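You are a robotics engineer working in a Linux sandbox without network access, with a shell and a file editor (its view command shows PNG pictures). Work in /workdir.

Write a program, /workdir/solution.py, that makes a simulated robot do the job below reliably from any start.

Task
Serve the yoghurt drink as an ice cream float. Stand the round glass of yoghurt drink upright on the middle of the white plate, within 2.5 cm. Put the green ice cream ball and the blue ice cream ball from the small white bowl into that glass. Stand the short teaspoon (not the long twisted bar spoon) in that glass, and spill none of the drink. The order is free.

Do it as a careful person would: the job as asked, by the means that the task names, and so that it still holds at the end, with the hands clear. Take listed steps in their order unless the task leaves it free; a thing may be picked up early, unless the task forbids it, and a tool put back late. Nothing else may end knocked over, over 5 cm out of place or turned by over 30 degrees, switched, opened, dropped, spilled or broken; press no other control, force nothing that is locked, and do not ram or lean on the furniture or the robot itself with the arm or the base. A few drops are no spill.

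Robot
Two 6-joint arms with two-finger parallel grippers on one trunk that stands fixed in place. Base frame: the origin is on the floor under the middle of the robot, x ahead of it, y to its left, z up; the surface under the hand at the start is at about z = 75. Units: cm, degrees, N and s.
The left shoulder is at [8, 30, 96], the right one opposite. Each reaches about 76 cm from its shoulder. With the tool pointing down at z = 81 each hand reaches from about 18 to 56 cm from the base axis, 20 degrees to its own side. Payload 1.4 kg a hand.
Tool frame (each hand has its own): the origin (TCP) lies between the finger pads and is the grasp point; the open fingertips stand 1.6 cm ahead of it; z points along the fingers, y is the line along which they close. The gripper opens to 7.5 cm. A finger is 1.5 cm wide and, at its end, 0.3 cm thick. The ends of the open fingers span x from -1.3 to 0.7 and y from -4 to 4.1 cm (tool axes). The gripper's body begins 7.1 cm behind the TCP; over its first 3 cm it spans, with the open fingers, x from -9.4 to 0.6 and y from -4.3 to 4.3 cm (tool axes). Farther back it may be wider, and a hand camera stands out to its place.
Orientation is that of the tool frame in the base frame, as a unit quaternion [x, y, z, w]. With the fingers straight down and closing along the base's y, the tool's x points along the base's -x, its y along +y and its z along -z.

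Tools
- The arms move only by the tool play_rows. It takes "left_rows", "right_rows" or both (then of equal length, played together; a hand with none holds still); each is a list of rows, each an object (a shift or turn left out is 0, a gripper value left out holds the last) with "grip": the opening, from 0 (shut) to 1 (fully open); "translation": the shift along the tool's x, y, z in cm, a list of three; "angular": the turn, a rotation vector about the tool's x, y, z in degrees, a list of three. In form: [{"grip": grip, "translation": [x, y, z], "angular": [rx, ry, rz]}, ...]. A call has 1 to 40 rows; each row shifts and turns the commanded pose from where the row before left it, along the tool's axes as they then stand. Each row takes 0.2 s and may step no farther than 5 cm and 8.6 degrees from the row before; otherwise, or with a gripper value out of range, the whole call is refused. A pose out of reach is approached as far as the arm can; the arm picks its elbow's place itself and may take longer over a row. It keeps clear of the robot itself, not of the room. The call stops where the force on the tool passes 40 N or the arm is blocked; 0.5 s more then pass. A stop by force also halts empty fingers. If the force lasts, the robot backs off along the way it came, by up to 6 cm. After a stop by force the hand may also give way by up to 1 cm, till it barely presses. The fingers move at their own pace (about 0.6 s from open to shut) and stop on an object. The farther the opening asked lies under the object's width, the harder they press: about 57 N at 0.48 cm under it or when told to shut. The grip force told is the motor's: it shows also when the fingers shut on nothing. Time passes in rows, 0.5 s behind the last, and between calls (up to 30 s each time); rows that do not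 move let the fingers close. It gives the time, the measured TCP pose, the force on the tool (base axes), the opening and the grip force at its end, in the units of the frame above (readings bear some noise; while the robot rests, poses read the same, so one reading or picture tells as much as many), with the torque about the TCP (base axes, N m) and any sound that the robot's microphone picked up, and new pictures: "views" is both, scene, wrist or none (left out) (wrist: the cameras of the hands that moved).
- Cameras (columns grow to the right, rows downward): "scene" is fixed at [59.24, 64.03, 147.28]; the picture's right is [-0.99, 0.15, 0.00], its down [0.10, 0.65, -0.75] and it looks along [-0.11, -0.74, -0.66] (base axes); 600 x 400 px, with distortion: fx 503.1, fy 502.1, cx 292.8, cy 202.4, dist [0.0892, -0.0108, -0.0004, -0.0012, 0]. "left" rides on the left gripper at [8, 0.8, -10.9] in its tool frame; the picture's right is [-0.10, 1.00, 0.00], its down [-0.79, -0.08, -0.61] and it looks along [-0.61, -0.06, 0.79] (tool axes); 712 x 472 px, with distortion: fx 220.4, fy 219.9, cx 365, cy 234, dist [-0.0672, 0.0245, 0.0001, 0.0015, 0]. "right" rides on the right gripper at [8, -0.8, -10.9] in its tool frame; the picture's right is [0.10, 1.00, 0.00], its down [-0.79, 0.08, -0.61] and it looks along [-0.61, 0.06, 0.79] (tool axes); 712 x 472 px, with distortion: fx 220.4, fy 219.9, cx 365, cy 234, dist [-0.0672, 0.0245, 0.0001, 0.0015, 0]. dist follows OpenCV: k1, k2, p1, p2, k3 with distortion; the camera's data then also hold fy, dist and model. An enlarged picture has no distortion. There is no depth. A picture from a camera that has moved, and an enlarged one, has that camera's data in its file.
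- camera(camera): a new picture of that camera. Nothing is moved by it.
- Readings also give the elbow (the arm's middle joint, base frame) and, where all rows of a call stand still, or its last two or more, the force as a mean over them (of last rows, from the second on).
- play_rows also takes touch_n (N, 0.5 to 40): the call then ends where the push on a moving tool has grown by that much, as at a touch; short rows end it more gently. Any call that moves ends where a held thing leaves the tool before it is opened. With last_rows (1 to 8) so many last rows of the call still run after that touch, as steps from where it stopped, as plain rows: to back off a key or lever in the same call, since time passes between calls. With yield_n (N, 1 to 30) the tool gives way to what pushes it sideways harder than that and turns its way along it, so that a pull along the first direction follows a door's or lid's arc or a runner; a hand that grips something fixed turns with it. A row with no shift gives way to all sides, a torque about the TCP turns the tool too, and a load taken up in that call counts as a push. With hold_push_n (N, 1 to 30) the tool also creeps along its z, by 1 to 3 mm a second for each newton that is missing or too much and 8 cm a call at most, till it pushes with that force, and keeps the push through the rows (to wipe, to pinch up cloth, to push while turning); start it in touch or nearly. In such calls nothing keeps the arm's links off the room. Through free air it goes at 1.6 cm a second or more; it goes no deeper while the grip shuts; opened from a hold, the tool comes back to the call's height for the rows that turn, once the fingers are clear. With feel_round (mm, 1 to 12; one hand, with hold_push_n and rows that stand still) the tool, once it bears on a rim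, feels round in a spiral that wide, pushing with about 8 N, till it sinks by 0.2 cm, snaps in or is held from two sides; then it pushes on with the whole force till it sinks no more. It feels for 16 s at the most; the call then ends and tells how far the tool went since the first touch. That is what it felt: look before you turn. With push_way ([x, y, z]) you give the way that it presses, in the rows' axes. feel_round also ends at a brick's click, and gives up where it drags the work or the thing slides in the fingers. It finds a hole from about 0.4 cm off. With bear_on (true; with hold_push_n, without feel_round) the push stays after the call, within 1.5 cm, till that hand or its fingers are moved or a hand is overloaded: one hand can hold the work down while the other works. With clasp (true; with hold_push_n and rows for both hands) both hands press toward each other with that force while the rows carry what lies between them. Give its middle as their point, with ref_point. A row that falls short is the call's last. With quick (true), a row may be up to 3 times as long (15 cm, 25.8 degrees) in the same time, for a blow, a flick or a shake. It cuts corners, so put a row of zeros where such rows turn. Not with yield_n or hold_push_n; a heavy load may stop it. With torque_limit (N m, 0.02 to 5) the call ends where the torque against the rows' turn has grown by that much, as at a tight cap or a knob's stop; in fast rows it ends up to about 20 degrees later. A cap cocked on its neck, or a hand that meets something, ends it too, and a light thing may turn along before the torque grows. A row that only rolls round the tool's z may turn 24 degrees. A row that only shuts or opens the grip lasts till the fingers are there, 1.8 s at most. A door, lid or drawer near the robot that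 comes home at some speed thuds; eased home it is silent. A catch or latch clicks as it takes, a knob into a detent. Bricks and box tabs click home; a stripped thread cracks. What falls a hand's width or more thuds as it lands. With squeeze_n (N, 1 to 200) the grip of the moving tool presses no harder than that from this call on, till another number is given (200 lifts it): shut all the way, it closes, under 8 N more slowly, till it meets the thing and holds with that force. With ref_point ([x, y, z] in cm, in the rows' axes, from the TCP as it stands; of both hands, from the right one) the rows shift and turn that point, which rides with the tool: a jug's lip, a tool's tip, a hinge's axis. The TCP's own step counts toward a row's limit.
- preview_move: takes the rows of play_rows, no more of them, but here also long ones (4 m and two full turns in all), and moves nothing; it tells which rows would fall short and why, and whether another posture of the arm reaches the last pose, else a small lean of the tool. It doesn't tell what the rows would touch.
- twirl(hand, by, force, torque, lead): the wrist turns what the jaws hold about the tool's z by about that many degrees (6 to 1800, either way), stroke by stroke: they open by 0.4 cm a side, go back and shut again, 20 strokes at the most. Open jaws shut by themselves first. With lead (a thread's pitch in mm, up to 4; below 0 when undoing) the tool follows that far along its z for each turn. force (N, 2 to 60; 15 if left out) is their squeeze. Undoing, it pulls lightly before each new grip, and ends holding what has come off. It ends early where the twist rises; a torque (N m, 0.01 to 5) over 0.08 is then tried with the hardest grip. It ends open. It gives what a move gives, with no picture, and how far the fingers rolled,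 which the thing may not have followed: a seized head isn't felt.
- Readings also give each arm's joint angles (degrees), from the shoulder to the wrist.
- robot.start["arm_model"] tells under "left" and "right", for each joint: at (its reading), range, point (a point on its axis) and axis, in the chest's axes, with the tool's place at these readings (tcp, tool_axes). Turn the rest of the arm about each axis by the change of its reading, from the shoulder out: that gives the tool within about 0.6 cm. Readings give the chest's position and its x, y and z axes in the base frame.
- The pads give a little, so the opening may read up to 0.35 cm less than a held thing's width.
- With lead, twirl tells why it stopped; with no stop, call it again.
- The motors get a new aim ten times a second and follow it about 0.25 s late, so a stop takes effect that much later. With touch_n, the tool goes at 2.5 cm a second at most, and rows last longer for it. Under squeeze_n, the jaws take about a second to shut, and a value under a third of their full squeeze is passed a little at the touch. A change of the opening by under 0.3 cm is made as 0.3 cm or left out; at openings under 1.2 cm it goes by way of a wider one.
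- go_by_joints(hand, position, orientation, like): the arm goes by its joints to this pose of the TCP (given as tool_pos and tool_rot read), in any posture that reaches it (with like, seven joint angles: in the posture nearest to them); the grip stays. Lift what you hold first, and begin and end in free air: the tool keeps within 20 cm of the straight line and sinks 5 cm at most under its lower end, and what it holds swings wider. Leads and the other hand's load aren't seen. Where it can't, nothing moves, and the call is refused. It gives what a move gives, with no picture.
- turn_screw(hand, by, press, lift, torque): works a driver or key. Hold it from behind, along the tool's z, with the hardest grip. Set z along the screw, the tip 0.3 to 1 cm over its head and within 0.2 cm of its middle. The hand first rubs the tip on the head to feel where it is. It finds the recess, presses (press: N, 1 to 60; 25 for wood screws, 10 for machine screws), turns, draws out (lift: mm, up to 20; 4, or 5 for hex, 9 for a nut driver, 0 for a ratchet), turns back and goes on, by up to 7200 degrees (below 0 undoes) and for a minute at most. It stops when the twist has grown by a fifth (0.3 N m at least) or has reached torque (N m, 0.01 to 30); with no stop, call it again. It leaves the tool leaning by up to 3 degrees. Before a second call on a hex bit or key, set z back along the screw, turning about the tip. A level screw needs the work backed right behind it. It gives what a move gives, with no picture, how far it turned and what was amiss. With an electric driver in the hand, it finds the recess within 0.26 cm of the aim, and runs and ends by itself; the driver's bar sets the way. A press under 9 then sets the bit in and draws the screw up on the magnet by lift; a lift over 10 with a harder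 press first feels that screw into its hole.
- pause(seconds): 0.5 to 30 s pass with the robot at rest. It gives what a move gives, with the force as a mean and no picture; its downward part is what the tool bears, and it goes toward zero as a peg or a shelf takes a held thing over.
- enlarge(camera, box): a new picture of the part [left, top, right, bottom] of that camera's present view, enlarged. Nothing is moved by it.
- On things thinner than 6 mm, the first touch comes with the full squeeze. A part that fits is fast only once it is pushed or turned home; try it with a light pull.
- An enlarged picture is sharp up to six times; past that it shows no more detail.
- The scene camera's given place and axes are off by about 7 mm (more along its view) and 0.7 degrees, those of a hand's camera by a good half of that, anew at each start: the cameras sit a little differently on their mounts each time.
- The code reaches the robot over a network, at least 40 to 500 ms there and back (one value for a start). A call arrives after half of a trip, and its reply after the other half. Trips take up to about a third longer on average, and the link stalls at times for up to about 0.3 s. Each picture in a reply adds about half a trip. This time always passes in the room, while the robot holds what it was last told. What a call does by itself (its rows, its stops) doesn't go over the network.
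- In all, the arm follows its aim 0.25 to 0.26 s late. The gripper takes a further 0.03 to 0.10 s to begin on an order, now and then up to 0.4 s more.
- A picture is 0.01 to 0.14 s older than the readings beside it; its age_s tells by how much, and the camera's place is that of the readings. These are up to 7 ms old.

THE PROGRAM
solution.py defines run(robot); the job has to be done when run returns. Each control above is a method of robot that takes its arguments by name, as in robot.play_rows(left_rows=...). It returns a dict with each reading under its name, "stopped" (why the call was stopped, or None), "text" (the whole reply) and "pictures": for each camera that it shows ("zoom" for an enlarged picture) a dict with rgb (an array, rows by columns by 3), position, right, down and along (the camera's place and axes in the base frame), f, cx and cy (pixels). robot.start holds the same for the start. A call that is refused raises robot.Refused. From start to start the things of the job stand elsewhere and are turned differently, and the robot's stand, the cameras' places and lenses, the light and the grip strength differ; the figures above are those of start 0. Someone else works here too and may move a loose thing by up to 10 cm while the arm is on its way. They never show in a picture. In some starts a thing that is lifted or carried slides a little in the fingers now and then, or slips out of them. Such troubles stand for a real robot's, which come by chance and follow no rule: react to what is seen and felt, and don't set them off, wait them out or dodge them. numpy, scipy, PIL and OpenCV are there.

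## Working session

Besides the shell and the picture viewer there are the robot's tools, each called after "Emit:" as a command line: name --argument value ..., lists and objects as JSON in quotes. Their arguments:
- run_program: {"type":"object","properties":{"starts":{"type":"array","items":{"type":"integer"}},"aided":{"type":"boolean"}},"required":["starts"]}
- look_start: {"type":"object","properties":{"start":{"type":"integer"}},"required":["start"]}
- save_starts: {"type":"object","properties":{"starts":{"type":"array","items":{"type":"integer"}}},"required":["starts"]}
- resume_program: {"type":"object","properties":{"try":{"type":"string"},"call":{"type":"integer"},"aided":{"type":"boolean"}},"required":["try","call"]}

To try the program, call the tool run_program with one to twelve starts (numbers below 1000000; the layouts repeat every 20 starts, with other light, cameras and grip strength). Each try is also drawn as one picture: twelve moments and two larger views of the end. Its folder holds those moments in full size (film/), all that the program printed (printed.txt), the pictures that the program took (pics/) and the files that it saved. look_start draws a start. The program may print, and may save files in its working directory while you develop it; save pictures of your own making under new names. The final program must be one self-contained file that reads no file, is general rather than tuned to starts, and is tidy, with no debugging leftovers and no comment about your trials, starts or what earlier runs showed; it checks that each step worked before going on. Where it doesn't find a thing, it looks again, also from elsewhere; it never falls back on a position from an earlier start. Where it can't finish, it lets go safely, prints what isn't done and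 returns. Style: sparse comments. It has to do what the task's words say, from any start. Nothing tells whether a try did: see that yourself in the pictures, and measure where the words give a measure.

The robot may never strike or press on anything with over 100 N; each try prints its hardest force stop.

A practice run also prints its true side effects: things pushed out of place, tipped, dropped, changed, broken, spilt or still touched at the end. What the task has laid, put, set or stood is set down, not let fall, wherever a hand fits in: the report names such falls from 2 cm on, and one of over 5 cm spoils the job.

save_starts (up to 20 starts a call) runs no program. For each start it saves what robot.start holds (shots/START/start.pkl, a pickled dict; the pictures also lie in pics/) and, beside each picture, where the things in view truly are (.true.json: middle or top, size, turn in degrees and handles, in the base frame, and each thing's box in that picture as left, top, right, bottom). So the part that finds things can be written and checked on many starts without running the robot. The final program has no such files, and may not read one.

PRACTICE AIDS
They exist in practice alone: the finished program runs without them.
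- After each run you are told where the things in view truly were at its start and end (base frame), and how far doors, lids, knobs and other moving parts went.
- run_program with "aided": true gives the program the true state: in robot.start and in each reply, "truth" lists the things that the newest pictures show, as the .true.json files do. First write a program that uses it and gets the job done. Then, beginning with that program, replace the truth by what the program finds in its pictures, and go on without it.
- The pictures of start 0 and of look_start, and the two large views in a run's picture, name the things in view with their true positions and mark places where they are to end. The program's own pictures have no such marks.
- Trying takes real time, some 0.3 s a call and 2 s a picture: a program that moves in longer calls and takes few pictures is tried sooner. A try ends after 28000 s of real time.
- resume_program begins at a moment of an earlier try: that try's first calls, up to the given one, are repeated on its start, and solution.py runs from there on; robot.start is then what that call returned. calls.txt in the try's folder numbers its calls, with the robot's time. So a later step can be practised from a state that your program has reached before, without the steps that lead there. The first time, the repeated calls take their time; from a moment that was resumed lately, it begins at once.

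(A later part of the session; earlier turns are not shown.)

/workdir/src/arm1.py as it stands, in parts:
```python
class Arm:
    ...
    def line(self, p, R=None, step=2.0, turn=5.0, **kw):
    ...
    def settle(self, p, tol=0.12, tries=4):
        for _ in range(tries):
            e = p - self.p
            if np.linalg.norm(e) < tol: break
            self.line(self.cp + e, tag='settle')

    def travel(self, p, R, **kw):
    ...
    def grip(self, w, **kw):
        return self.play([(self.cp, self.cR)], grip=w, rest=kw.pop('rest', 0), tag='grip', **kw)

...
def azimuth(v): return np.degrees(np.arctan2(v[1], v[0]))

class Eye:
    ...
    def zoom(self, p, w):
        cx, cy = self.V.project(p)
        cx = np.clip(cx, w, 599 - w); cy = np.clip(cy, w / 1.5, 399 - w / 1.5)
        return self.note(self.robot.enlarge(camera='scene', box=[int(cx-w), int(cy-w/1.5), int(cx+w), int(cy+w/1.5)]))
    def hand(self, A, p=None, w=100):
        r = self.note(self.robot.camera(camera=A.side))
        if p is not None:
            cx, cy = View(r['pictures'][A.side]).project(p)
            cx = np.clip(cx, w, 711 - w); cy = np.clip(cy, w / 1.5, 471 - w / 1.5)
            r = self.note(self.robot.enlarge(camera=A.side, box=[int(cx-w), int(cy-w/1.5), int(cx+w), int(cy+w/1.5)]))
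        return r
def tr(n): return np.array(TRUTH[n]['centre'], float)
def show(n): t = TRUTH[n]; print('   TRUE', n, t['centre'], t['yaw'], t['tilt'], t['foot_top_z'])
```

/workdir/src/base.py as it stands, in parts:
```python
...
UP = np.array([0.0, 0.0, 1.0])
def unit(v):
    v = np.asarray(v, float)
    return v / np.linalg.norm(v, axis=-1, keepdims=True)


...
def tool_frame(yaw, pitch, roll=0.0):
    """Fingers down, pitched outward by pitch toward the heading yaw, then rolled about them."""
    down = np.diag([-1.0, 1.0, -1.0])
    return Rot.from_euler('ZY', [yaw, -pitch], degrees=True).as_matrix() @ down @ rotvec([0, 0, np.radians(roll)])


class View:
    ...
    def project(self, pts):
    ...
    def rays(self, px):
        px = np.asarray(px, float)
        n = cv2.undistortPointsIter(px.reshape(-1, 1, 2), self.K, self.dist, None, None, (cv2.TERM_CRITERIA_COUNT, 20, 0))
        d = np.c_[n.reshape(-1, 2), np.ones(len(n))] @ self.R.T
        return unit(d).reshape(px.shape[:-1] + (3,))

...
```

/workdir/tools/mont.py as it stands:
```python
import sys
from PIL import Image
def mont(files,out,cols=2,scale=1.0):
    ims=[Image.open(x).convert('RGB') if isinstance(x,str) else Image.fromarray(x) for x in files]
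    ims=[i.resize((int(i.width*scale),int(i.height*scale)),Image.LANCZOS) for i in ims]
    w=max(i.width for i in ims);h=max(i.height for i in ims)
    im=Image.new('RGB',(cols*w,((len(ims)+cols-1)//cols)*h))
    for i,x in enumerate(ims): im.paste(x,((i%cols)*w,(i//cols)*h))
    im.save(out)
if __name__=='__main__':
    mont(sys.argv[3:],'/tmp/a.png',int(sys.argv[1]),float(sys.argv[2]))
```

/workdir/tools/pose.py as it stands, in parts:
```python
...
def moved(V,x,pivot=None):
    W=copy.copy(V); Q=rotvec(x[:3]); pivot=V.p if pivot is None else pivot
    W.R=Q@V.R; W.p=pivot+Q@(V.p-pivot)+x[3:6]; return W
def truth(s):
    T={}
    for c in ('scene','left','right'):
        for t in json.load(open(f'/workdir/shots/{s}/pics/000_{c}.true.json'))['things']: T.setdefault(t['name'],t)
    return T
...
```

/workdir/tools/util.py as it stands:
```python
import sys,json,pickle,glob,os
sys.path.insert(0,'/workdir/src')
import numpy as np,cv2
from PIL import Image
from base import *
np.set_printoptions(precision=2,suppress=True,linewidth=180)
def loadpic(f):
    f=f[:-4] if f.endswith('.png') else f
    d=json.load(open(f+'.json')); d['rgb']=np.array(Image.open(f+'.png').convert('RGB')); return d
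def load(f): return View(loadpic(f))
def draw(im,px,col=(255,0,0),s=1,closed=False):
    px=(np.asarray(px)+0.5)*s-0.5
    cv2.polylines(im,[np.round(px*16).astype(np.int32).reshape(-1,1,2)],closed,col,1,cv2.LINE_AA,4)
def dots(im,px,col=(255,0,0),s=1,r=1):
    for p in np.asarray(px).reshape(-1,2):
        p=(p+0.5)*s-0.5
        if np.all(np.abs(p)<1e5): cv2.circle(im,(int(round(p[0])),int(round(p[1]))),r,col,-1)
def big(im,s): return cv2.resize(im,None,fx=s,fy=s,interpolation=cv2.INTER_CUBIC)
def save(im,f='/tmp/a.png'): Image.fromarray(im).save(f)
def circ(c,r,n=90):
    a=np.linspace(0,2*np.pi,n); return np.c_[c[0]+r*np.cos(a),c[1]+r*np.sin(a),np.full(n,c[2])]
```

View /tmp/a.png

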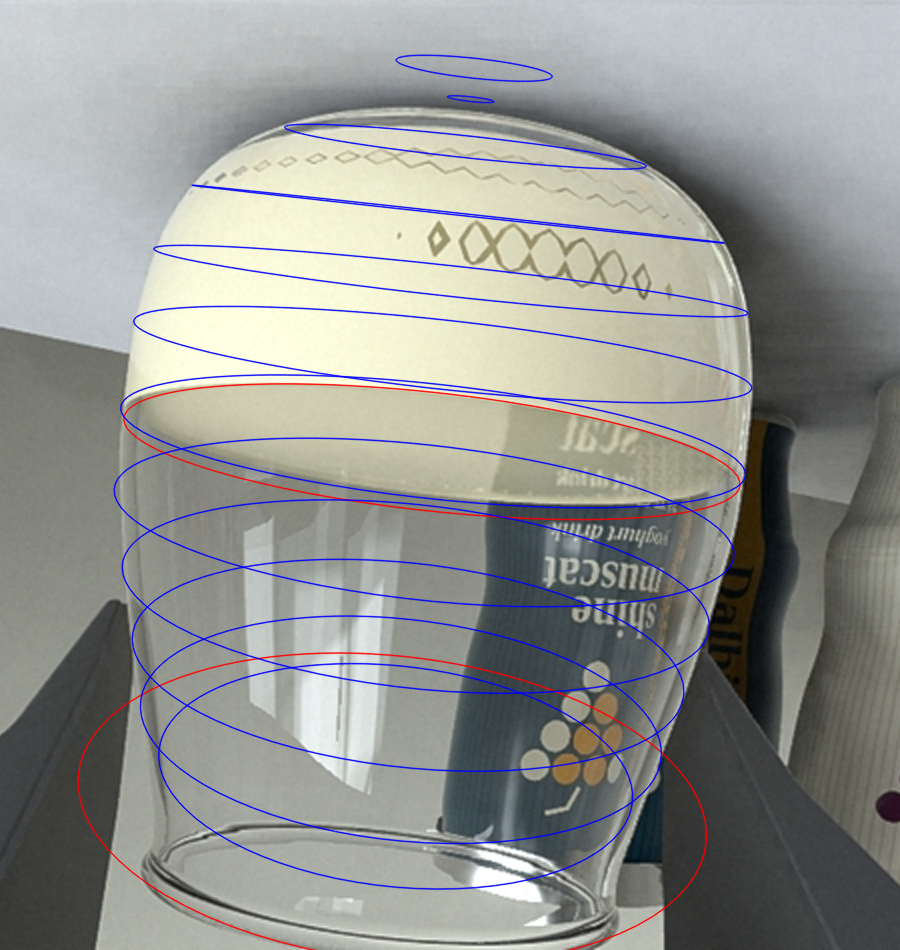

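```bash
cd /workdir && cat > /tmp/g.py <<'E'
import sys; sys.path.insert(0,'/workdir/tools')
from util import *
from pose import moved
from scipy.interpolate import PchipInterpolator
V=load('/workdir/runs/006_start18/pics/016_zoom')
f=lambda P:(np.array(P,float)+0.5)/3-0.5+[170,40]
sil=f([(550,39),(450,46),(350,76),(280,112),(220,165),(180,235),(150,320),(132,420),(122,500),(119,600),(124,700),(131,790),(142,880),(160,980),(178,1070),(186,1130),(650,47),(750,68),(850,101),(930,142),(990,200),(1040,270),(1063,350),(1069,440),(1064,530),(1054,620),(1036,720),(1010,820),(975,905),(940,995),(900,1090),(873,1170),(863,1225)])
rim=f([(152,1190),(868,1255),(300,1122),(400,1116),(500,1120),(600,1132),(700,1160),(200,1238),(300,1270)])
liq=f([(130,484),(160,470),(240,458),(340,454),(450,457),(560,467),(700,484),(800,502),(900,528),(980,558),(1030,585)])
V2=load('/workdir/runs/004_start3/pics/001_zoom')
f=lambda P:(np.array(P,float)+[500,180]+0.5)/3-0.5
rim2=f([(213,180),(225,140),(260,105),(320,80),(390,73),(470,82),(540,105),(620,150),(680,215),(702,275),(692,322),(217,215)])
sil2=f([(170,285),(130,355),(100,425),(83,500),(80,550),(90,620),(130,700),(200,775),(300,826),(400,838),(500,820),(600,750),(650,660),(675,560),(682,450),(680,360)])
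liq2=f([(97,510),(130,575),(200,645),(300,700),(400,725),(480,729),(560,712),(620,675)])
Z=np.array([0,0.3,0.8,1.5,2.2,3,4,5,6,7,8,8.8])
def prof(x): return PchipInterpolator(Z,x[8:20])
zs=np.linspace(0,8.8,177)
def cam(x): return moved(V,np.r_[x[:2],0,x[2:5]])
def cam2(x): return moved(V2,np.r_[0,0,0,x[20:23]])
c0=np.array([71.8,-5.3,75]); c2=np.array([74.7,-7.3,75])
def circdist(W,c,px,z,r):
    P=W.project(circ(c+[0,0,z],r,3000)); return np.linalg.norm(P[None]-px[:,None],axis=-1).min(1)/30
def sild(W,c,sil,x):
    d=W.rays(sil); o=W.p-c; L=np.linalg.norm(o)
    t=np.linspace(L-12,L+8,1500); P=o+t[:,None,None]*d[None]
    r=np.linalg.norm(P[...,:2],axis=-1); z=P[...,2]
    pr=prof(x); zz=z.clip(0,8.8); D=((r-pr(zz))/np.sqrt(1+pr(zz,1)**2))
    D=np.where(z<0,np.hypot(np.maximum(r-x[8],0),z),D); D=np.where(z>9.2,9,D)
    return D.min(0)
def res(x):
    W=cam(x); W2=cam2(x); pr=prof(x)
    return np.r_[sild(W,c0,sil,x),circdist(W,c0,rim,9.05,x[5]-0.03),circdist(W,c0,liq,x[6],pr(x[6])-0.1),
       sild(W2,c2,sil2,x),circdist(W2,c2,rim2,9.1,x[5]),circdist(W2,c2,liq2,x[6],pr(x[6])-0.1),
       (pr(zs).max()-4.03)*10,0.02*np.diff(np.diff(x[8:20])/np.diff(Z)),x[7],0.1*(x[8]-2.6),x[:2]*0.3]
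x0=np.r_[0,0,0,0,-1,3.3,3.4,0,2.6,3.1,3.5,3.85,4,4.03,4,3.85,3.65,3.45,3.25,3.1,0,0,0]
def jac(x):
    h=np.r_[.001,.001,[0.01]*21]; return np.array([(res(x+np.eye(23)[i]*h[i])-res(x-np.eye(23)[i]*h[i]))/2/h[i] for i in range(23)]).T
s=least_squares(res,x0,jac,x_scale=[.05,.05]+[1]*21);x=s.x;print(x,np.abs(s.fun).max(),s.fun)
print(np.degrees(x[:2]),x[8:20])
W=cam(x)
im=big(V.rgb,2)
draw(im,W.project(circ(c0+[0,0,9.05],x[5])),s=2)
draw(im,W.project(circ(c0+[0,0,x[6]],prof(x)(x[6])-.05)),s=2)
for z in Z: draw(im,W.project(circ(c0+[0,0,z],prof(x)(z))),(0,0,255),s=2)
save(im[:,300:1200])
E
python3 /tmp/g.py
```

```text
[-0.05  0.02  0.35 -0.07 -1.21  3.32  3.21 -0.    2.66  3.22  3.6   3.88  3.99  4.03  4.01  3.89  3.68  3.47  3.18  3.11  0.11  0.63 -0.52] 0.09086900811147683 [ 0.02  0.02 -0.03 -0.03  0.   -0.02 -0.01 -0.01  0.01 -0.01 -0.02  0.    0.01 -0.02 -0.03 -0.09  0.01 -0.01 -0.02 -0.03 -0.06 -0.01 -0.01 -0.01 -0.01  0.01  0.02  0.04  0.02
  0.    0.02  0.05  0.07  0.03  0.02  0.02  0.03  0.05  0.07  0.01  0.08  0.01  0.09  0.03  0.01  0.03  0.04  0.03  0.03  0.02  0.02  0.07  0.08 -0.04 -0.03  0.02  0.02  0.01
 -0.01 -0.03  0.04  0.07  0.03  0.03  0.04  0.04 -0.    0.    0.01  0.    0.02  0.02  0.02  0.01  0.    0.01  0.02  0.04  0.04  0.05  0.03  0.03  0.03  0.05  0.05  0.06  0.04
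  0.02  0.    0.   -0.02 -0.01 -0.   -0.   -0.   -0.   -0.    0.   -0.    0.   -0.    0.01 -0.01  0.01]
[-2.71  1.29] [2.66 3.22 3.6  3.88 3.99 4.03 4.01 3.89 3.68 3.47 3.18 3.11]
```

View /tmp/a.png

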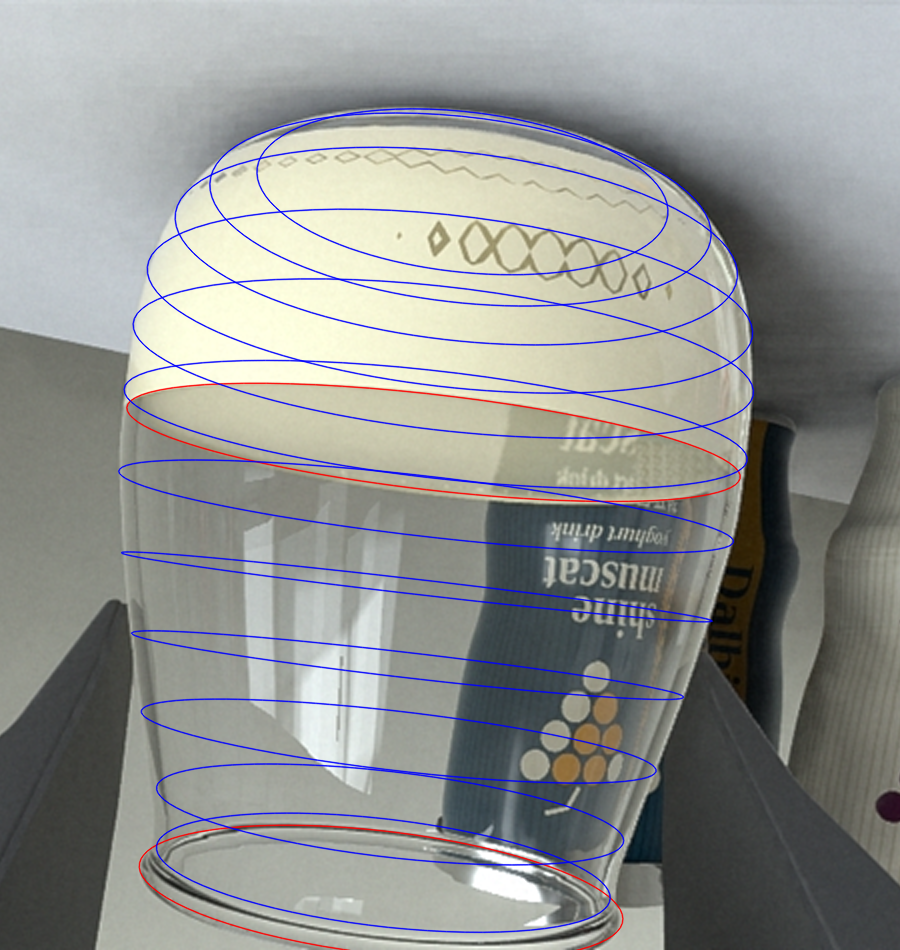

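```bash
cd /workdir && cat > src/e5.py <<'E'

def glass(A, E):
    g = tr('round glass')
    d = g - A.base
    yaw = azimuth(d); u = unit([d[0], d[1], 0])
    pitch = 57
    R = tool_frame(yaw, pitch)
    G = g * [1, 1, 0] + [0, 0, 84.8] - 0.0 * u
    A.travel(G - 12 * u + 5 * UP, R)
    A.line(G - 6.5 * u); A.settle(G - 6.5 * u)
    E.hand(A, g + UP, 120)
    A.line(A.cp + G - A.p, step=0.7); A.settle(G, tries=2)
    E.hand(A, g + UP, 150); E.zoom(g + 3 * UP, 100); show('round glass')
    A.grip(0, squeeze_n=35, rest=3)
    E.hand(A, g + UP, 150); show('round glass')
    z0 = A.p[2]
    for k in range(4):
        A.line(A.cp + 1.5 * UP, step=0.5)
        E.zoom(g + 4 * UP, 100); show('round glass')
    E.hand(A, A.p - 4 * UP, 150)
    P = tr('side plate')
    d = P - A.base; yaw2 = azimuth(d) - 20
    R2 = tool_frame(yaw2, pitch)
    P1 = P * [1, 1, 0] + [0, 0, A.cp[2]]
    A.line(P1, R2, step=1.2, turn=2)
    E.hand(A, A.p - 4 * UP, 150); E.zoom(P1 - 5 * UP, 100); show('round glass'); show('side plate')
    A.line(A.cp + (tr('side plate') - tr('round glass')) * [1, 1, 0] - (tr('round glass')[2] - 81.3) * UP, step=0.5)
    for k in range(6):
        E.zoom(P1 - 5 * UP, 100); show('round glass')
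        A.line(A.cp - 0.6 * UP, step=0.3, rest=2)
    A.grip(7.5, rest=2)
    E.zoom(P1 - 5 * UP, 100); show('round glass')
    u = unit(R2[:, 2] * [1, 1, 0])
    A.line(A.cp - 2 * u + 6 * UP, step=0.7)
    E.hand(A, P1 - 7 * UP, 140); E.zoom(P1 - 5 * UP, 100); show('round glass')

def ball(A, E, name, depth):
    b = tr(name); other = tr('blue ice cream ball' if 'green' in name else 'green ice cream ball')
    yaw = azimuth(b - A.base)
    R = tool_frame(yaw - 30, 15)
    A.travel(b + 14 * UP, R, grip=4.2)
    E.hand(A, b, 120)
    b = tr(name)
    A.line(b + 5 * UP - 1.0 * R[:, 2]); A.settle(b + 5 * UP - 1.0 * R[:, 2])
    E.hand(A, b, 100)
    G = b - 0.9 * R[:, 2] + 0.3 * UP
    A.line(A.cp + G - A.p, step=0.7); A.settle(G, tries=2)
    E.hand(A, b, 80); show(name)
    A.grip(0, squeeze_n=4, rest=8)
    E.hand(A, b, 80); show(name)
    A.line(A.cp + 12 * UP, step=1)
    E.hand(A, A.p, 80); show(name)
    g = tr('round glass')
    R = tool_frame(azimuth(g - A.base), 21)
    A.line(g * [1, 1, 0] + 89 * UP, R)
    E.hand(A, g + 3 * UP, 130); show(name)
    A.line(A.cp + (g - tr(name)) * [1, 1, 0] - 2 * UP - 0.6 * unit(R[:, 2] * [1, 1, 0]), step=0.5)
    E.hand(A, g + 3 * UP, 130); E.zoom(g + 3 * UP, 100); show(name)
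    A.line(A.cp + (84.2 - depth - tr(name)[2]) * UP, step=0.5)
    E.hand(A, g + 3 * UP, 130); E.zoom(g + 3 * UP, 100); show(name); show('round glass')
    A.grip(A.width + 0.5, rest=4)
    E.hand(A, g + 3 * UP, 130); E.zoom(g + 3 * UP, 100); show(name); show('round glass')
    A.line(A.cp + 8 * UP, step=1)
    E.hand(A, g + 3 * UP, 130); E.zoom(g + 3 * UP, 100); show(name)

def run(robot):
    np.set_printoptions(precision=2, suppress=True, linewidth=200)
    A = Arm(robot, 'right'); E = Eye(robot)
    glass(A, E)
    ball(A, E, 'green ice cream ball', 0.0)
    ball(A, E, 'blue ice cream ball', 2.3)
E
(echo import pickle; cat src/base.py src/arm1.py src/e5.py) > solution.py
```

```text
(no output)
```

Emit:
run_program --starts '[18]' --aided true

```text
start 18: the program ran to its end; ended at 128 s after 127 calls; force stops 0; side effects: none; picture: runs/007_start18/film.png
truly, at the start (base frame, cm): round glass middle [70.2, -5.9, 79.6], turned -90.0 degrees; side plate middle [34.0, -5.0, 76.0], turned -90.0 degrees; green ice cream ball middle [33.0, -26.0, 76.7], turned -90.0 degrees; blue ice cream ball middle [35.0, -22.0, 76.7], turned -90.0 degrees; teaspoon middle [44.1, 17.1, 75.7], turned -156.0 degrees; glass top [70.2, -5.9, 75.4], turned -90.0 degrees; mug middle [42.0, 34.5, 79.7], turned 110.0 degrees; small bowl middle [34.0, -24.0, 77.3], turned -90.0 degrees; tall glass middle [44.0, 45.0, 82.5], turned -90.0 degrees; paper straw middle [42.3, 53.1, 85.8], turned -84.0 degrees; paper straw middle [43.5, 53.5, 85.8], turned -50.0 degrees; paper straw middle [44.3, 54.1, 85.8], turned -37.0 degrees; paper straw middle [44.7, 54.8, 85.8], turned -26.0 degrees; paper straw middle [39.5, 58.0, 85.8], turned 145.0 degrees; paper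 straw middle [45.0, 55.7, 85.8], turned -14.0 degrees; paper straw middle [40.2, 58.6, 85.8], turned 134.0 degrees
truly, at the end (base frame, cm): round glass middle [34.9, -4.1, 80.2], turned -88.0 degrees; side plate middle [34.0, -5.0, 76.0], turned -90.0 degrees; green ice cream ball middle [33.1, -27.0, 76.7], turned -131.0 degrees; blue ice cream ball middle [31.1, -25.6, 76.7], turned 126.0 degrees; teaspoon middle [44.1, 17.1, 75.7], turned -156.0 degrees; glass top [34.9, -4.1, 76.0], turned -88.0 degrees; mug middle [42.0, 34.5, 79.7], turned 110.0 degrees; opened yoghurt bottle middle [56.5, 25.0, 79.9], turned 80.0 degrees; crumpled foil lid middle [60.1, 18.2, 75.3], turned -38.0 degrees; tall glass middle [44.0, 45.0, 82.5], turned -90.0 degrees; paper straw middle [42.3, 53.1, 85.8], turned -84.0 degrees; paper straw middle [43.5, 53.5, 85.8], turned -50.0 degrees; paper straw middle [44.3, 54.1, 85.8], turned -37.0 degrees; paper straw middle [44.7, 54.8, 85.8], turned -26.0 degrees; paper straw middle [39.5, 58.0, 85.8], turned 145.0 degrees; paper straw middle [45.0, 55.7, 85.8], turned -14.0 degrees
.0 None 
r settle 93.8 cmd [ 32.46 -23.38  82.92] err [ 0.02  0.63 -0.27] [ 1.3 -0.6 -0.1] F [-1.3  0.2 -3. ] w 4.2 0.0 None 
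r settle 94.6 cmd [ 32.53 -23.26  82.94] err [-0.03  0.55 -0.24] [ 1.3 -0.5 -0. ] F [-2.2 -0.6 -2.7] w 4.2 0.1 None 
r  97.1 cmd [ 32.6  -23.19  78.11] err [0.62 0.68 0.57] [ 1.4 -1.7 -0.1] F [ 0.  -0.3  3.6] w 4.2 0.2 None 
r settle 98.0 cmd [ 31.96 -23.32  77.3 ] err [1.18 0.75 0.76] [ 1.2 -2.7 -0.2] F [ 1.  -1.4  5. ] w 4.2 0.1 None 
r settle 98.9 cmd [ 31.39 -23.39  77.11] err [1.27 0.59 0.5 ] [ 0.9 -2.9 -0.4] F [ 1.2 -0.5  2. ] w 4.2 0.0 None 
   TRUE blue ice cream ball [32.1, -22.5, 76.7] -102.0 137 [74.7, 78.6]
r grip 104.2 cmd [ 31.39 -23.39  77.11] err [1.09 0.93 0.46] [ 1.7 -2.7 -0.3] F [ 2.  -1.   2.4] w 0.0 0.0 None 
   TRUE blue ice cream ball [30.8, -23.8, 76.7] -39.0 84 [75.0, 78.4]
r  107.6 cmd [ 31.39 -23.39  89.11] err [-0.06  0.34 -0.46] [ 1.  -0.4 -0.4] F [ 1.   0.  -4.6] w 0.0 0.0 None 
   TRUE blue ice cream ball [31.1, -25.6, 76.7] 126.0 33 [74.9, 78.5]
r  111.1 cmd [34.9 -4.1 89. ] err [0.19 0.28 0.56] [ 1.5 -1.3 -0.7] F [-4.8 -5.  -1.1] w 0.0 0.1 None 
   TRUE blue ice cream ball [31.1, -25.6, 76.7] 126.0 33 [74.9, 78.5]
r  121.5 cmd [38.25 17.   87.  ] err [-0.18 -0.92 -0.05] [ 0.8 -0.2  0.1] F [ 1.1  0.4 -2.1] w 0.0 0.0 None ["right hand out of reach, approached as far as the arm can: row 3 (row 3: the arm can't take that pose from this posture; short by 0.4 cm and 0.0 degrees)"]
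   TRUE blue ice cream ball [31.1, -25.6, 76.7] 126.0 33 [74.9, 78.5]
r  123.4 cmd [38.07 16.08 92.15] err [-0.17 -0.07 -4.56] [ 0.1 -0.1  0.1] F [ 0.9  0.4 -1.9] w 0.0 0.0 None ["right hand out of reach, approached as far as the arm can: row 3 (row 3: the arm can't take that pose from this posture; short by 0.5 cm and 0.0 degrees)"]
   TRUE blue ice cream ball [31.1, -25.6, 76.7] 126.0 33 [74.9, 78.5]
   TRUE round glass [34.9, -4.1, 80.2] -88.0 0 [75.6, 84.8]
r grip 125.7 cmd [37.9  16.01 87.59] err [ 0.11  0.12 -0.01] [ 0.3 -0.3 -0.3] F [ 1.5  0.9 -2.3] w 0.6 0.1 None 
   TRUE blue ice cream ball [31.1, -25.6, 76.7] 126.0 33 [74.9, 78.5]
   TRUE round glass [34.9, -4.1, 80.2] -88.0 0 [75.6, 84.8]
r  127.3 cmd [37.9  16.01 95.59] err [ 0.12  0.11 -7.02] [ 0.9 -0.8 -0.4] F [ 0.3  0.4 -1.2] w 0.6 0.1 None ["right hand out of reach, approached as far as the arm can: row 2 (row 2: the arm can't take that pose from this posture; short by 1.0 cm and 0.0 degrees)"]
   TRUE blue ice cream ball [31.1, -25.6, 76.7] 126.0 33 [74.9, 78.5]
```

```bash
cd /workdir/runs/007_start18 && cat printed.txt | cut -c1-170 | grep -v settle | head -75
```

```text
travel [21. 33. 98. -8. 90.  0.] 0.02
r  3.8 cmd [ 58.95 -10.12  89.79] err [-0.08  0.18  0.78] [ 0.2 -0.4 -0.1] F [-3.8 -0.9  1.8] w 7.5 0.1 None 
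r  5.3 cmd [64.11 -8.18 84.8 ] err [-0.11  0.19  0.58] [ 0.3 -0.6 -0.2] F [-7.5 -2.3  1.3] w 7.5 0.0 None 
r  11.7 cmd [70.13 -6.04 84.3 ] err [0.09 0.11 0.81] [ 0.4 -0.9 -0.3] F [-10.2  -3.1   0.4] w 7.5 0.0 None 
   TRUE round glass [70.2, -5.9, 79.6] -90.0 0 [75.0, 84.2]
r grip 14.8 cmd [70.11 -6.01 83.99] err [0.12 0.15 0.83] [ 0.5 -0.8 -0. ] F [-3.1 -0.9  1.5] w 6.95 30.9 None 
   TRUE round glass [70.2, -6.0, 79.6] -90.0 0 [75.0, 84.2]
r  16.5 cmd [70.11 -6.01 85.49] err [-0.22  0.01 -0.62] [-0.1  0.6 -0.1] F [-9.  -2.7 -0.5] w 6.95 31.3 None 
   TRUE round glass [69.8, -6.1, 79.6] -90.0 0 [75.0, 84.3]
r  17.9 cmd [70.11 -6.01 86.99] err [-0.69 -0.18 -1.96] [-0.7  2.3 -0. ] F [-4.2 -2.1 -2.7] w 6.95 31.1 None 
   TRUE round glass [69.1, -6.4, 79.7] -90.0 2 [74.9, 84.5]
r  19.4 cmd [70.11 -6.01 88.49] err [-0.95 -0.3  -2.73] [-1.2  3.7 -0. ] F [-6.9 -2.7 -4. ] w 6.95 31.6 None 
   TRUE round glass [68.7, -6.6, 80.5] -90.0 4 [75.5, 85.4]
r  20.9 cmd [70.11 -6.01 89.99] err [-1.1  -0.4  -3.47] [-1.5  4.4 -0.1] F [-11.4  -3.6  -3.8] w 6.95 30.6 None 
   TRUE round glass [68.5, -6.6, 81.3] -90.0 4 [76.3, 86.3]
r  28.4 cmd [34.   -5.   89.99] err [-0.44 -0.41 -1.24] [-2.   2.4  0.8] F [ 4.4  4.3 -4. ] w 6.95 31.7 None 
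   TRUE round glass [34.0, -6.8, 83.6] -88.0 3 [78.8, 88.5]
   TRUE side plate [34.0, -5.0, 76.0] -90.0 0 [75.0, 77.0]
r  30.8 cmd [34.   -3.2  87.69] err [-0.87 -0.76 -1.21] [-2.3  2.5  0.9] F [-1.8 -3.5 -2.1] w 6.95 30.9 None 
   TRUE round glass [33.7, -5.4, 81.5] -88.0 3 [76.6, 86.3]
r  32.5 cmd [34.   -3.2  87.09] err [-0.68 -0.54 -0.85] [-1.8  2.2  0.9] F [ 0.2 -1.8 -0.4] w 6.95 31.0 None 
   TRUE round glass [33.9, -5.1, 81.2] -88.0 3 [76.4, 86.1]
r  34.1 cmd [34.   -3.2  86.49] err [-0.67 -0.47 -0.68] [-1.6  2.   0.8] F [ 0.2 -0.4  0.7] w 6.95 30.6 None 
   TRUE round glass [33.9, -5.0, 80.8] -88.0 3 [76.0, 85.6]
r  35.9 cmd [34.   -3.2  85.89] err [-0.58 -0.36 -0.53] [-1.4  1.8  0.8] F [-0.4 -0.5  0.8] w 6.95 31.2 None 
   TRUE round glass [34.0, -4.9, 80.3] -88.0 3 [75.5, 85.1]
r  37.6 cmd [34.   -3.2  85.29] err [-0.24 -0.13  0.04] [-0.4  1.   0.7] F [ 0.2 -0.1  3. ] w 6.95 30.6 None 
   TRUE round glass [34.4, -4.5, 80.3] -88.0 2 [75.5, 85.1]
r  39.2 cmd [34.   -3.2  84.69] err [0.01 0.13 0.62] [ 0.6 -0.1  0.4] F [-0.6 -1.1  3.7] w 6.95 31.1 None 
   TRUE round glass [34.7, -4.3, 80.3] -88.0 2 [75.6, 85.0]
r  40.9 cmd [34.   -3.2  84.09] err [0.34 0.41 1.21] [ 1.5 -1.1  0.1] F [-1.7 -2.1  5.3] w 6.95 31.1 None 
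r grip 42.1 cmd [34.   -3.2  84.09] err [0.25 0.33 1.  ] [ 1.1 -0.8  0.1] F [-0.2 -0.2  3.8] w 7.5 0.1 None 
   TRUE round glass [34.9, -4.1, 80.2] -89.0 0 [75.6, 84.8]
r  45.0 cmd [32.14 -3.94 90.09] err [-0.07 -0.14 -0.6 ] [-0.6  0.6  0.4] F [ 0.7 -1.3 -2.5] w 7.5 0.0 None 
   TRUE round glass [34.9, -4.1, 80.2] -88.0 0 [75.6, 84.8]
travel [  9.  -1. 122.  46.  97.  29.] 0.0
r  48.2 cmd [ 33.  -26.   90.7] err [-0.03  0.11 -0.02] [-0.  -0.2  0.4] F [-5.8  0.3 -2.1] w 4.2 0.1 None 
r  50.3 cmd [ 32.76 -25.9   82.67] err [0.21 0.02 0.4 ] [ 0.  -0.6  0.2] F [0.2 0.5 3.1] w 4.2 0.0 None 
r  53.9 cmd [ 32.6  -25.91  77.52] err [0.76 0.25 0.7 ] [ 0.3 -1.4  0.1] F [-1.8 -1.7  6.8] w 4.2 0.0 None 
   TRUE green ice cream ball [34.1, -26.8, 76.7] -143.0 60 [75.0, 78.5]
r grip 60.7 cmd [ 31.41 -26.44  76.86] err [1.1  0.65 0.66] [ 1.6 -2.3  0.2] F [-2.5  0.   3.4] w 0.0 0.1 None 
   TRUE green ice cream ball [35.1, -22.8, 76.7] -5.0 78 [74.9, 78.5]
r  64.1 cmd [ 31.41 -26.44  88.86] err [-0.25  0.12 -0.39] [0.4 1.  0.3] F [ 2.7  2.  -3.7] w 0.0 1.0 None 
   TRUE green ice cream ball [35.1, -22.8, 76.7] -4.0 77 [74.9, 78.5]
r  67.8 cmd [34.9 -4.1 89. ] err [ 0.02 -0.2   0.14] [-0.  -0.3 -0.7] F [-2.7 -2.8 -0.6] w 0.0 0.4 None 
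   TRUE green ice cream ball [35.1, -22.8, 76.7] -4.0 77 [74.9, 78.5]
r  76.3 cmd [34.25 14.2  87.  ] err [0.05 0.09 0.45] [ 0.7 -0.1  0.1] F [-4.3 -7.3 -1.4] w 0.0 0.3 None 
   TRUE green ice cream ball [35.1, -22.8, 76.7] -4.0 77 [74.9, 78.5]
r  80.6 cmd [34.25 14.2  94.5 ] err [0.15 0.12 0.47] [ 0.9 -0.1  0.1] F [-5.  -7.2 -1.7] w 0.0 0.5 None 
   TRUE green ice cream ball [35.1, -22.8, 76.7] -4.0 77 [74.9, 78.5]
   TRUE round glass [34.9, -4.1, 80.2] -88.0 0 [75.6, 84.8]
r grip 83.0 cmd [34.25 14.2  94.5 ] err [0.15 0.04 0.37] [0.6 0.1 0.1] F [-3.5 -6.9 -2.1] w 0.6 0.0 None 
   TRUE green ice cream ball [35.1, -22.8, 76.7] -4.0 77 [74.9, 78.5]
   TRUE round glass [34.9, -4.1, 80.2] -88.0 0 [75.6, 84.8]
r  84.7 cmd [ 34.25  14.2  102.5 ] err [-0.1  -0.35 -8.28] [-1.5  1.1  0.2] F [ 1.9  2.  -2.6] w 0.6 0.0 None ["right hand out of reach, approached as far as the arm can:
   TRUE green ice cream ball [35.1, -22.8, 76.7] -4.0 77 [74.9, 78.5]
travel [ 15.  -0. 121.  46.  97.  29.] 0.0
r  89.2 cmd [ 32.8 -22.7  90.7] err [0.13 0.58 0.1 ] [ 1.5 -0.6  0.5] F [4.9 2.9 2. ] w 4.2 0.0 None 
r  91.2 cmd [ 32.55 -22.63  82.67] err [0.48 0.73 0.36] [ 1.7 -1.6  0.2] F [-0.7 -1.   1.8] w 4.2 0.0 None 
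r  97.1 cmd [ 32.6  -23.19  78.11] err [0.62 0.68 0.57] [ 1.4 -1.7 -0.1] F [ 0.  -0.3  3.6] w 4.2 0.2 None 
   TRUE blue ice cream ball [32.1, -22.5, 76.7] -102.0 137 [74.7, 78.6]
r grip 104.2 cmd [ 31.39 -23.39  77.11] err [1.09 0.93 0.46] [ 1.7 -2.7 -0.3] F [ 2.  -1.   2.4] w 0.0 0.0 None 
   TRUE blue ice cream ball [30.8, -23.8, 76.7] -39.0 84 [75.0, 78.4]
r  107.6 cmd [ 31.39 -23.39  89.11] err [-0.06  0.34 -0.46] [ 1.  -0.4 -0.4] F [ 1.   0.  -4.6] w 0.0 0.0 None 
   TRUE blue ice cream ball [31.1, -25.6, 76.7] 126.0 33 [74.9, 78.5]
r  111.1 cmd [34.9 -4.1 89. ] err [0.19 0.28 0.56] [ 1.5 -1.3 -0.7] F [-4.8 -5.  -1.1] w 0.0 0.1 None 
   TRUE blue ice cream ball [31.1, -25.6, 76.7] 126.0 33 [74.9, 78.5]
r  121.5 cmd [38.25 17.   87.  ] err [-0.18 -0.92 -0.05] [ 0.8 -0.2  0.1] F [ 1.1  0.4 -2.1] w 0.0 0.0 None ["right hand out of reach, approached as far as the arm can: r
   TRUE blue ice cream ball [31.1, -25.6, 76.7] 126.0 33 [74.9, 78.5]
r  123.4 cmd [38.07 16.08 92.15] err [-0.17 -0.07 -4.56] [ 0.1 -0.1  0.1] F [ 0.9  0.4 -1.9] w 0.0 0.0 None ["right hand out of reach, approached as far as the arm can: r
   TRUE blue ice cream ball [31.1, -25.6, 76.7] 126.0 33 [74.9, 78.5]
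   TRUE round glass [34.9, -4.1, 80.2] -88.0 0 [75.6, 84.8]
r grip 125.7 cmd [37.9  16.01 87.59] err [ 0.11  0.12 -0.01] [ 0.3 -0.3 -0.3] F [ 1.5  0.9 -2.3] w 0.6 0.1 None 
   TRUE blue ice cream ball [31.1, -25.6, 76.7] 126.0 33 [74.9, 78.5]
   TRUE round glass [34.9, -4.1, 80.2] -88.0 0 [75.6, 84.8]
```

```bash
cd /workdir/runs/007_start18 && ls -l --time-style=full-iso pics/*.png | awk '{print $7,$9}' | sed -n '1,4p;30,40p'; python3 ../../tools/mont.py 4 0.7 $(ls pics/*.png | tail -n +29 | head -16)
```

```text
00:00:00.000000000 pics/000_left.png
00:00:00.000000000 pics/000_right.png
00:00:00.000000000 pics/000_scene.png
00:00:00.000000000 pics/008_right.png
00:00:00.000000000 pics/058_right.png
00:00:00.000000000 pics/059_zoom.png
00:00:00.000000000 pics/063_right.png
00:00:00.000000000 pics/064_zoom.png
00:00:00.000000000 pics/069_right.png
00:00:00.000000000 pics/070_zoom.png
00:00:00.000000000 pics/073_right.png
00:00:00.000000000 pics/074_zoom.png
00:00:00.000000000 pics/076_right.png
00:00:00.000000000 pics/077_zoom.png
00:00:00.000000000 pics/080_right.png
```

View /tmp/a.png

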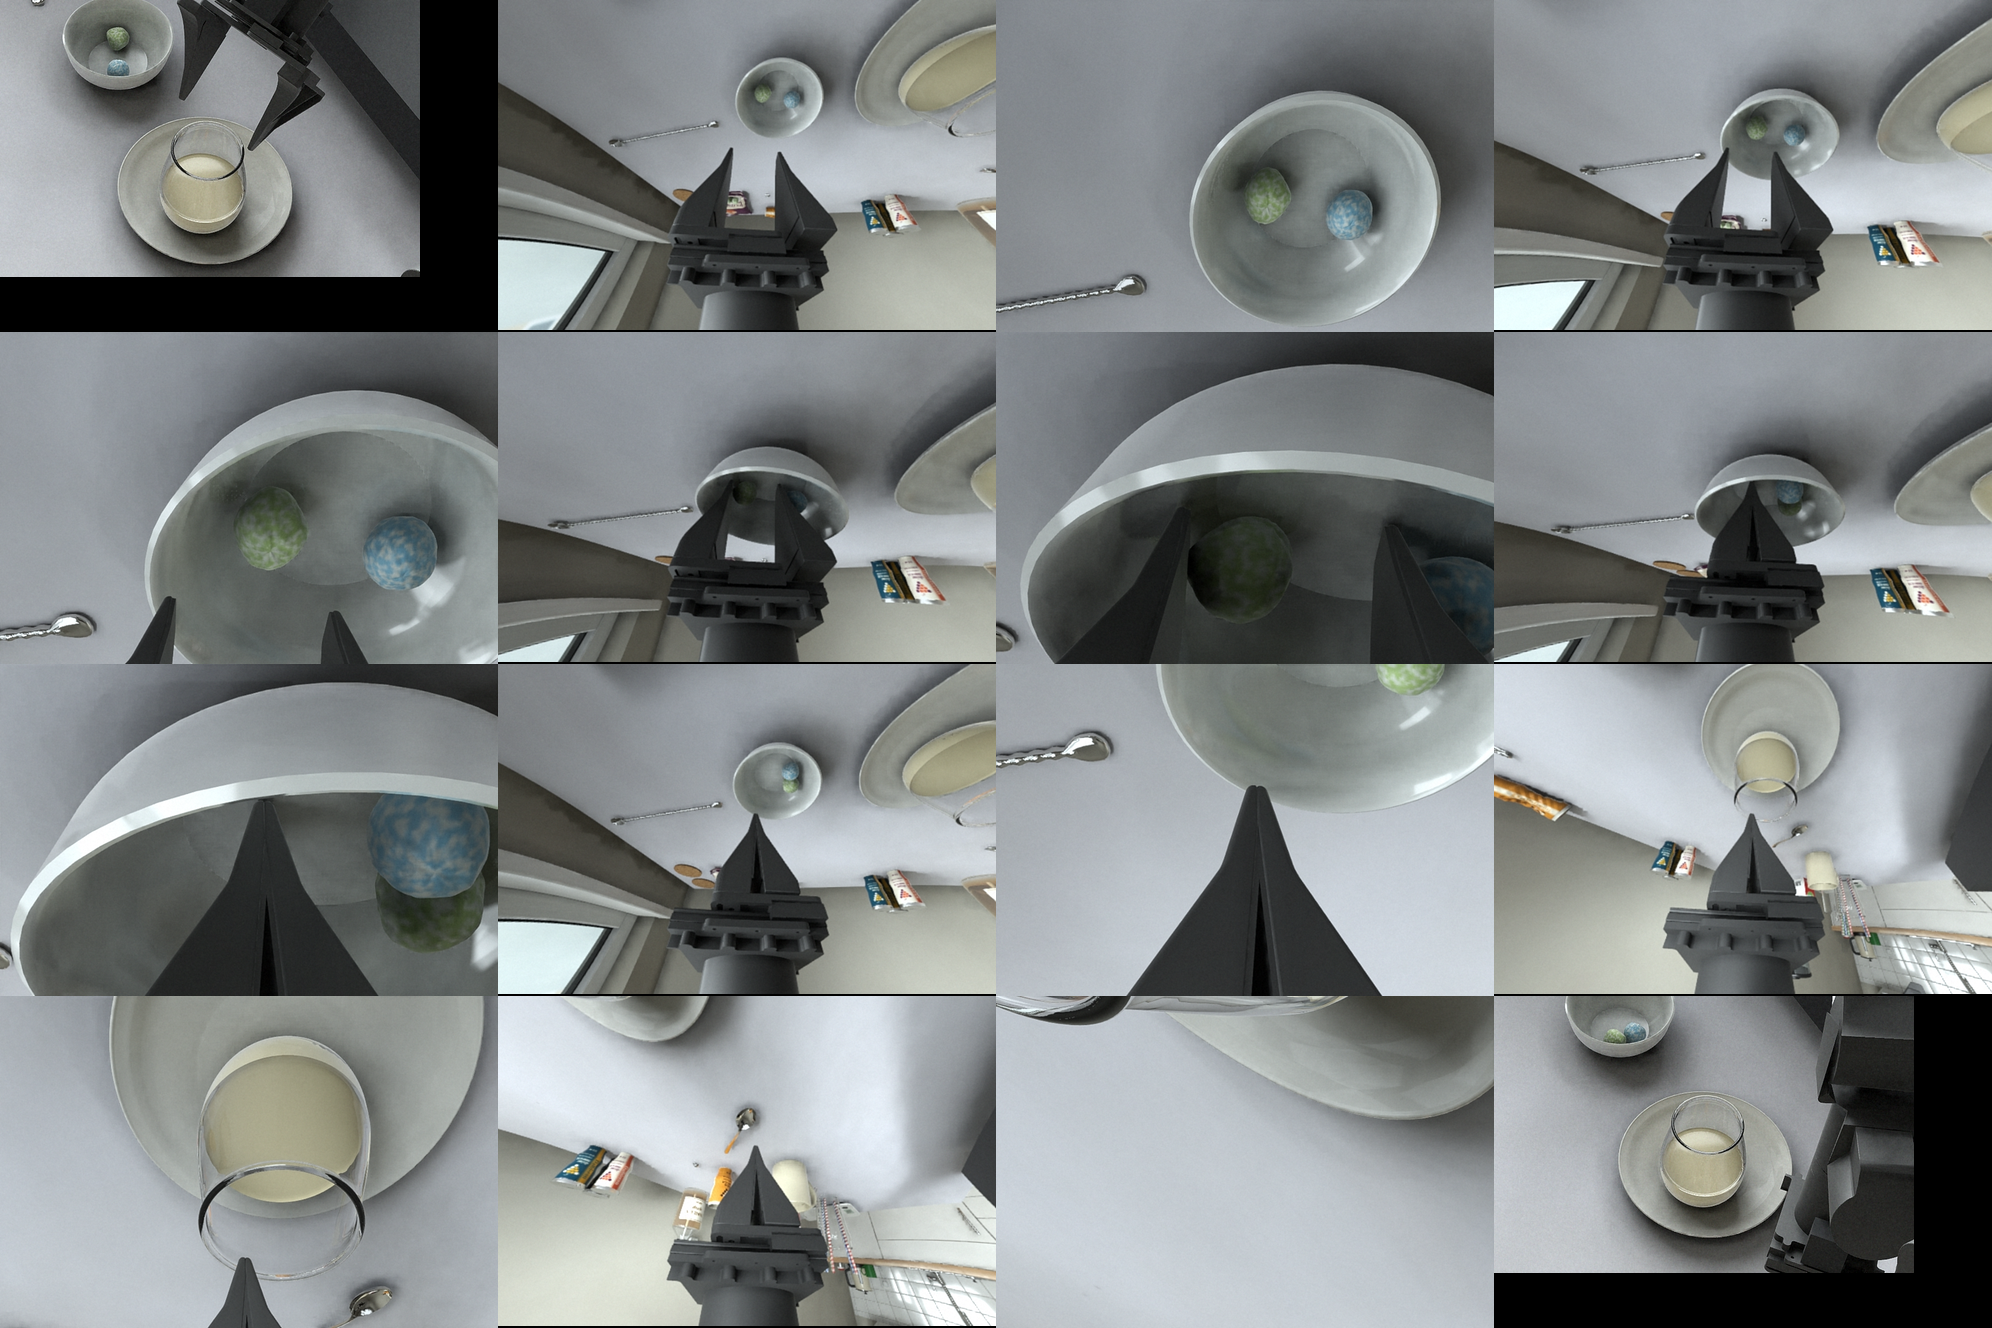

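Emit:
save_starts --starts '[20,21,22,23,24,25,26,27,28,29,30,31,32,33,34,35,36,37,38,39]'

```text
shots/20: start.pkl, pics/000_scene.true.json, pics/000_right.true.json, pics/000_left.true.json
shots/21: start.pkl, pics/000_scene.true.json, pics/000_right.true.json, pics/000_left.true.json
shots/22: start.pkl, pics/000_scene.true.json, pics/000_right.true.json, pics/000_left.true.json
shots/23: start.pkl, pics/000_scene.true.json, pics/000_right.true.json, pics/000_left.true.json
shots/24: start.pkl, pics/000_scene.true.json, pics/000_right.true.json, pics/000_left.true.json
shots/25: start.pkl, pics/000_scene.true.json, pics/000_right.true.json, pics/000_left.true.json
shots/26: start.pkl, pics/000_scene.true.json, pics/000_right.true.json, pics/000_left.true.json
shots/27: start.pkl, pics/000_scene.true.json, pics/000_right.true.json, pics/000_left.true.json
shots/28: start.pkl, pics/000_scene.true.json, pics/000_right.true.json, pics/000_left.true.json
shots/29: start.pkl, pics/000_scene.true.json, pics/000_right.true.json, pics/000_left.true.json
shots/30: start.pkl, pics/000_scene.true.json, pics/000_right.true.json, pics/000_left.true.json
shots/31: start.pkl, pics/000_scene.true.json, pics/000_right.true.json, pics/000_left.true.json
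shots/32: start.pkl, pics/000_scene.true.json, pics/000_right.true.json, pics/000_left.true.json
shots/33: start.pkl, pics/000_scene.true.json, pics/000_right.true.json, pics/000_left.true.json
shots/34: start.pkl, pics/000_scene.true.json, pics/000_right.true.json, pics/000_left.true.json
shots/35: start.pkl, pics/000_scene.true.json, pics/000_right.true.json, pics/000_left.true.json
shots/36: start.pkl, pics/000_scene.true.json, pics/000_right.true.json, pics/000_left.true.json
shots/37: start.pkl, pics/000_scene.true.json, pics/000_right.true.json, pics/000_left.true.json
shots/38: start.pkl, pics/000_scene.true.json, pics/000_right.true.json, pics/000_left.true.json
shots/39: start.pkl, pics/000_scene.true.json, pics/000_right.true.json, pics/000_left.true.json
```

Emit:
save_starts --starts '[40,41,42,43,44,45,46,47,48,49,50,51,52,53,54,55,56,57,58,59]'

```text
shots/40: start.pkl, pics/000_scene.true.json, pics/000_right.true.json, pics/000_left.true.json
shots/41: start.pkl, pics/000_scene.true.json, pics/000_right.true.json, pics/000_left.true.json
shots/42: start.pkl, pics/000_scene.true.json, pics/000_right.true.json, pics/000_left.true.json
shots/43: start.pkl, pics/000_scene.true.json, pics/000_right.true.json, pics/000_left.true.json
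shots/44: start.pkl, pics/000_scene.true.json, pics/000_right.true.json, pics/000_left.true.json
shots/45: start.pkl, pics/000_scene.true.json, pics/000_right.true.json, pics/000_left.true.json
shots/46: start.pkl, pics/000_scene.true.json, pics/000_right.true.json, pics/000_left.true.json
shots/47: start.pkl, pics/000_scene.true.json, pics/000_right.true.json, pics/000_left.true.json
shots/48: start.pkl, pics/000_scene.true.json, pics/000_right.true.json, pics/000_left.true.json
shots/49: start.pkl, pics/000_scene.true.json, pics/000_right.true.json, pics/000_left.true.json
shots/50: start.pkl, pics/000_scene.true.json, pics/000_right.true.json, pics/000_left.true.json
shots/51: start.pkl, pics/000_scene.true.json, pics/000_right.true.json, pics/000_left.true.json
shots/52: start.pkl, pics/000_scene.true.json, pics/000_right.true.json, pics/000_left.true.json
shots/53: start.pkl, pics/000_scene.true.json, pics/000_right.true.json, pics/000_left.true.json
shots/54: start.pkl, pics/000_scene.true.json, pics/000_right.true.json, pics/000_left.true.json
shots/55: start.pkl, pics/000_scene.true.json, pics/000_right.true.json, pics/000_left.true.json
shots/56: start.pkl, pics/000_scene.true.json, pics/000_right.true.json, pics/000_left.true.json
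shots/57: start.pkl, pics/000_scene.true.json, pics/000_right.true.json, pics/000_left.true.json
shots/58: start.pkl, pics/000_scene.true.json, pics/000_right.true.json, pics/000_left.true.json
shots/59: start.pkl, pics/000_scene.true.json, pics/000_right.true.json, pics/000_left.true.json
```

```bash
cd /workdir && cat > /tmp/r.py <<'E'
import sys; sys.path.insert(0,'/workdir/tools')
from util import *
from pose import truth
from mont import mont
ims=[]
for s in range(20,60):
    V=load(f'/workdir/shots/{s}/pics/000_scene'); T=truth(s)
    row=[]
    for n,w in (('teaspoon',50),('round glass',50),('small bowl',50)):
        c=V.project(T[n]['centre']); row.append(cv2.getRectSubPix(V.rgb,(2*w,2*w),tuple(c)))
    ims.append(np.hstack(row))
mont(ims,'/tmp/a.png',5,1.3)
for s in (0,20,40,9,29,49):
    T=truth(s); print(s,[T[n]['centre'] for n in('teaspoon','round glass','small bowl','side plate')],load(f'/workdir/shots/{s}/pics/000_scene').p)
E
python3 /tmp/r.py
```

```text
0 [[36.2, 20.2, 75.7], [70.2, -5.9, 79.6], [34.0, -24.0, 77.3], [34.6, 2.8, 76.0]] [ 59.24  64.03 147.28]
20 [[36.2, 20.2, 75.7], [70.2, -5.9, 79.6], [34.0, -24.0, 77.3], [34.6, 2.8, 76.0]] [ 70.91 -51.43 153.06]
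40 [[36.2, 20.2, 75.7], [70.2, -5.9, 79.6], [34.0, -24.0, 77.3], [34.6, 2.8, 76.0]] [ 76.26  56.41 147.72]
9 [[24.7, 15.3, 75.7], [71.5, 34.9, 79.6], [58.7, -3.5, 77.3], [46.5, 14.2, 76.0]] [ 38.78 -45.3  162.31]
29 [[24.7, 15.3, 75.7], [71.5, 34.9, 79.6], [58.7, -3.5, 77.3], [46.5, 14.2, 76.0]] [ 41.87 -66.22 190.98]
49 [[24.7, 15.3, 75.7], [71.5, 34.9, 79.6], [58.7, -3.5, 77.3], [46.5, 14.2, 76.0]] [ 27.57 -34.12 168.76]
```

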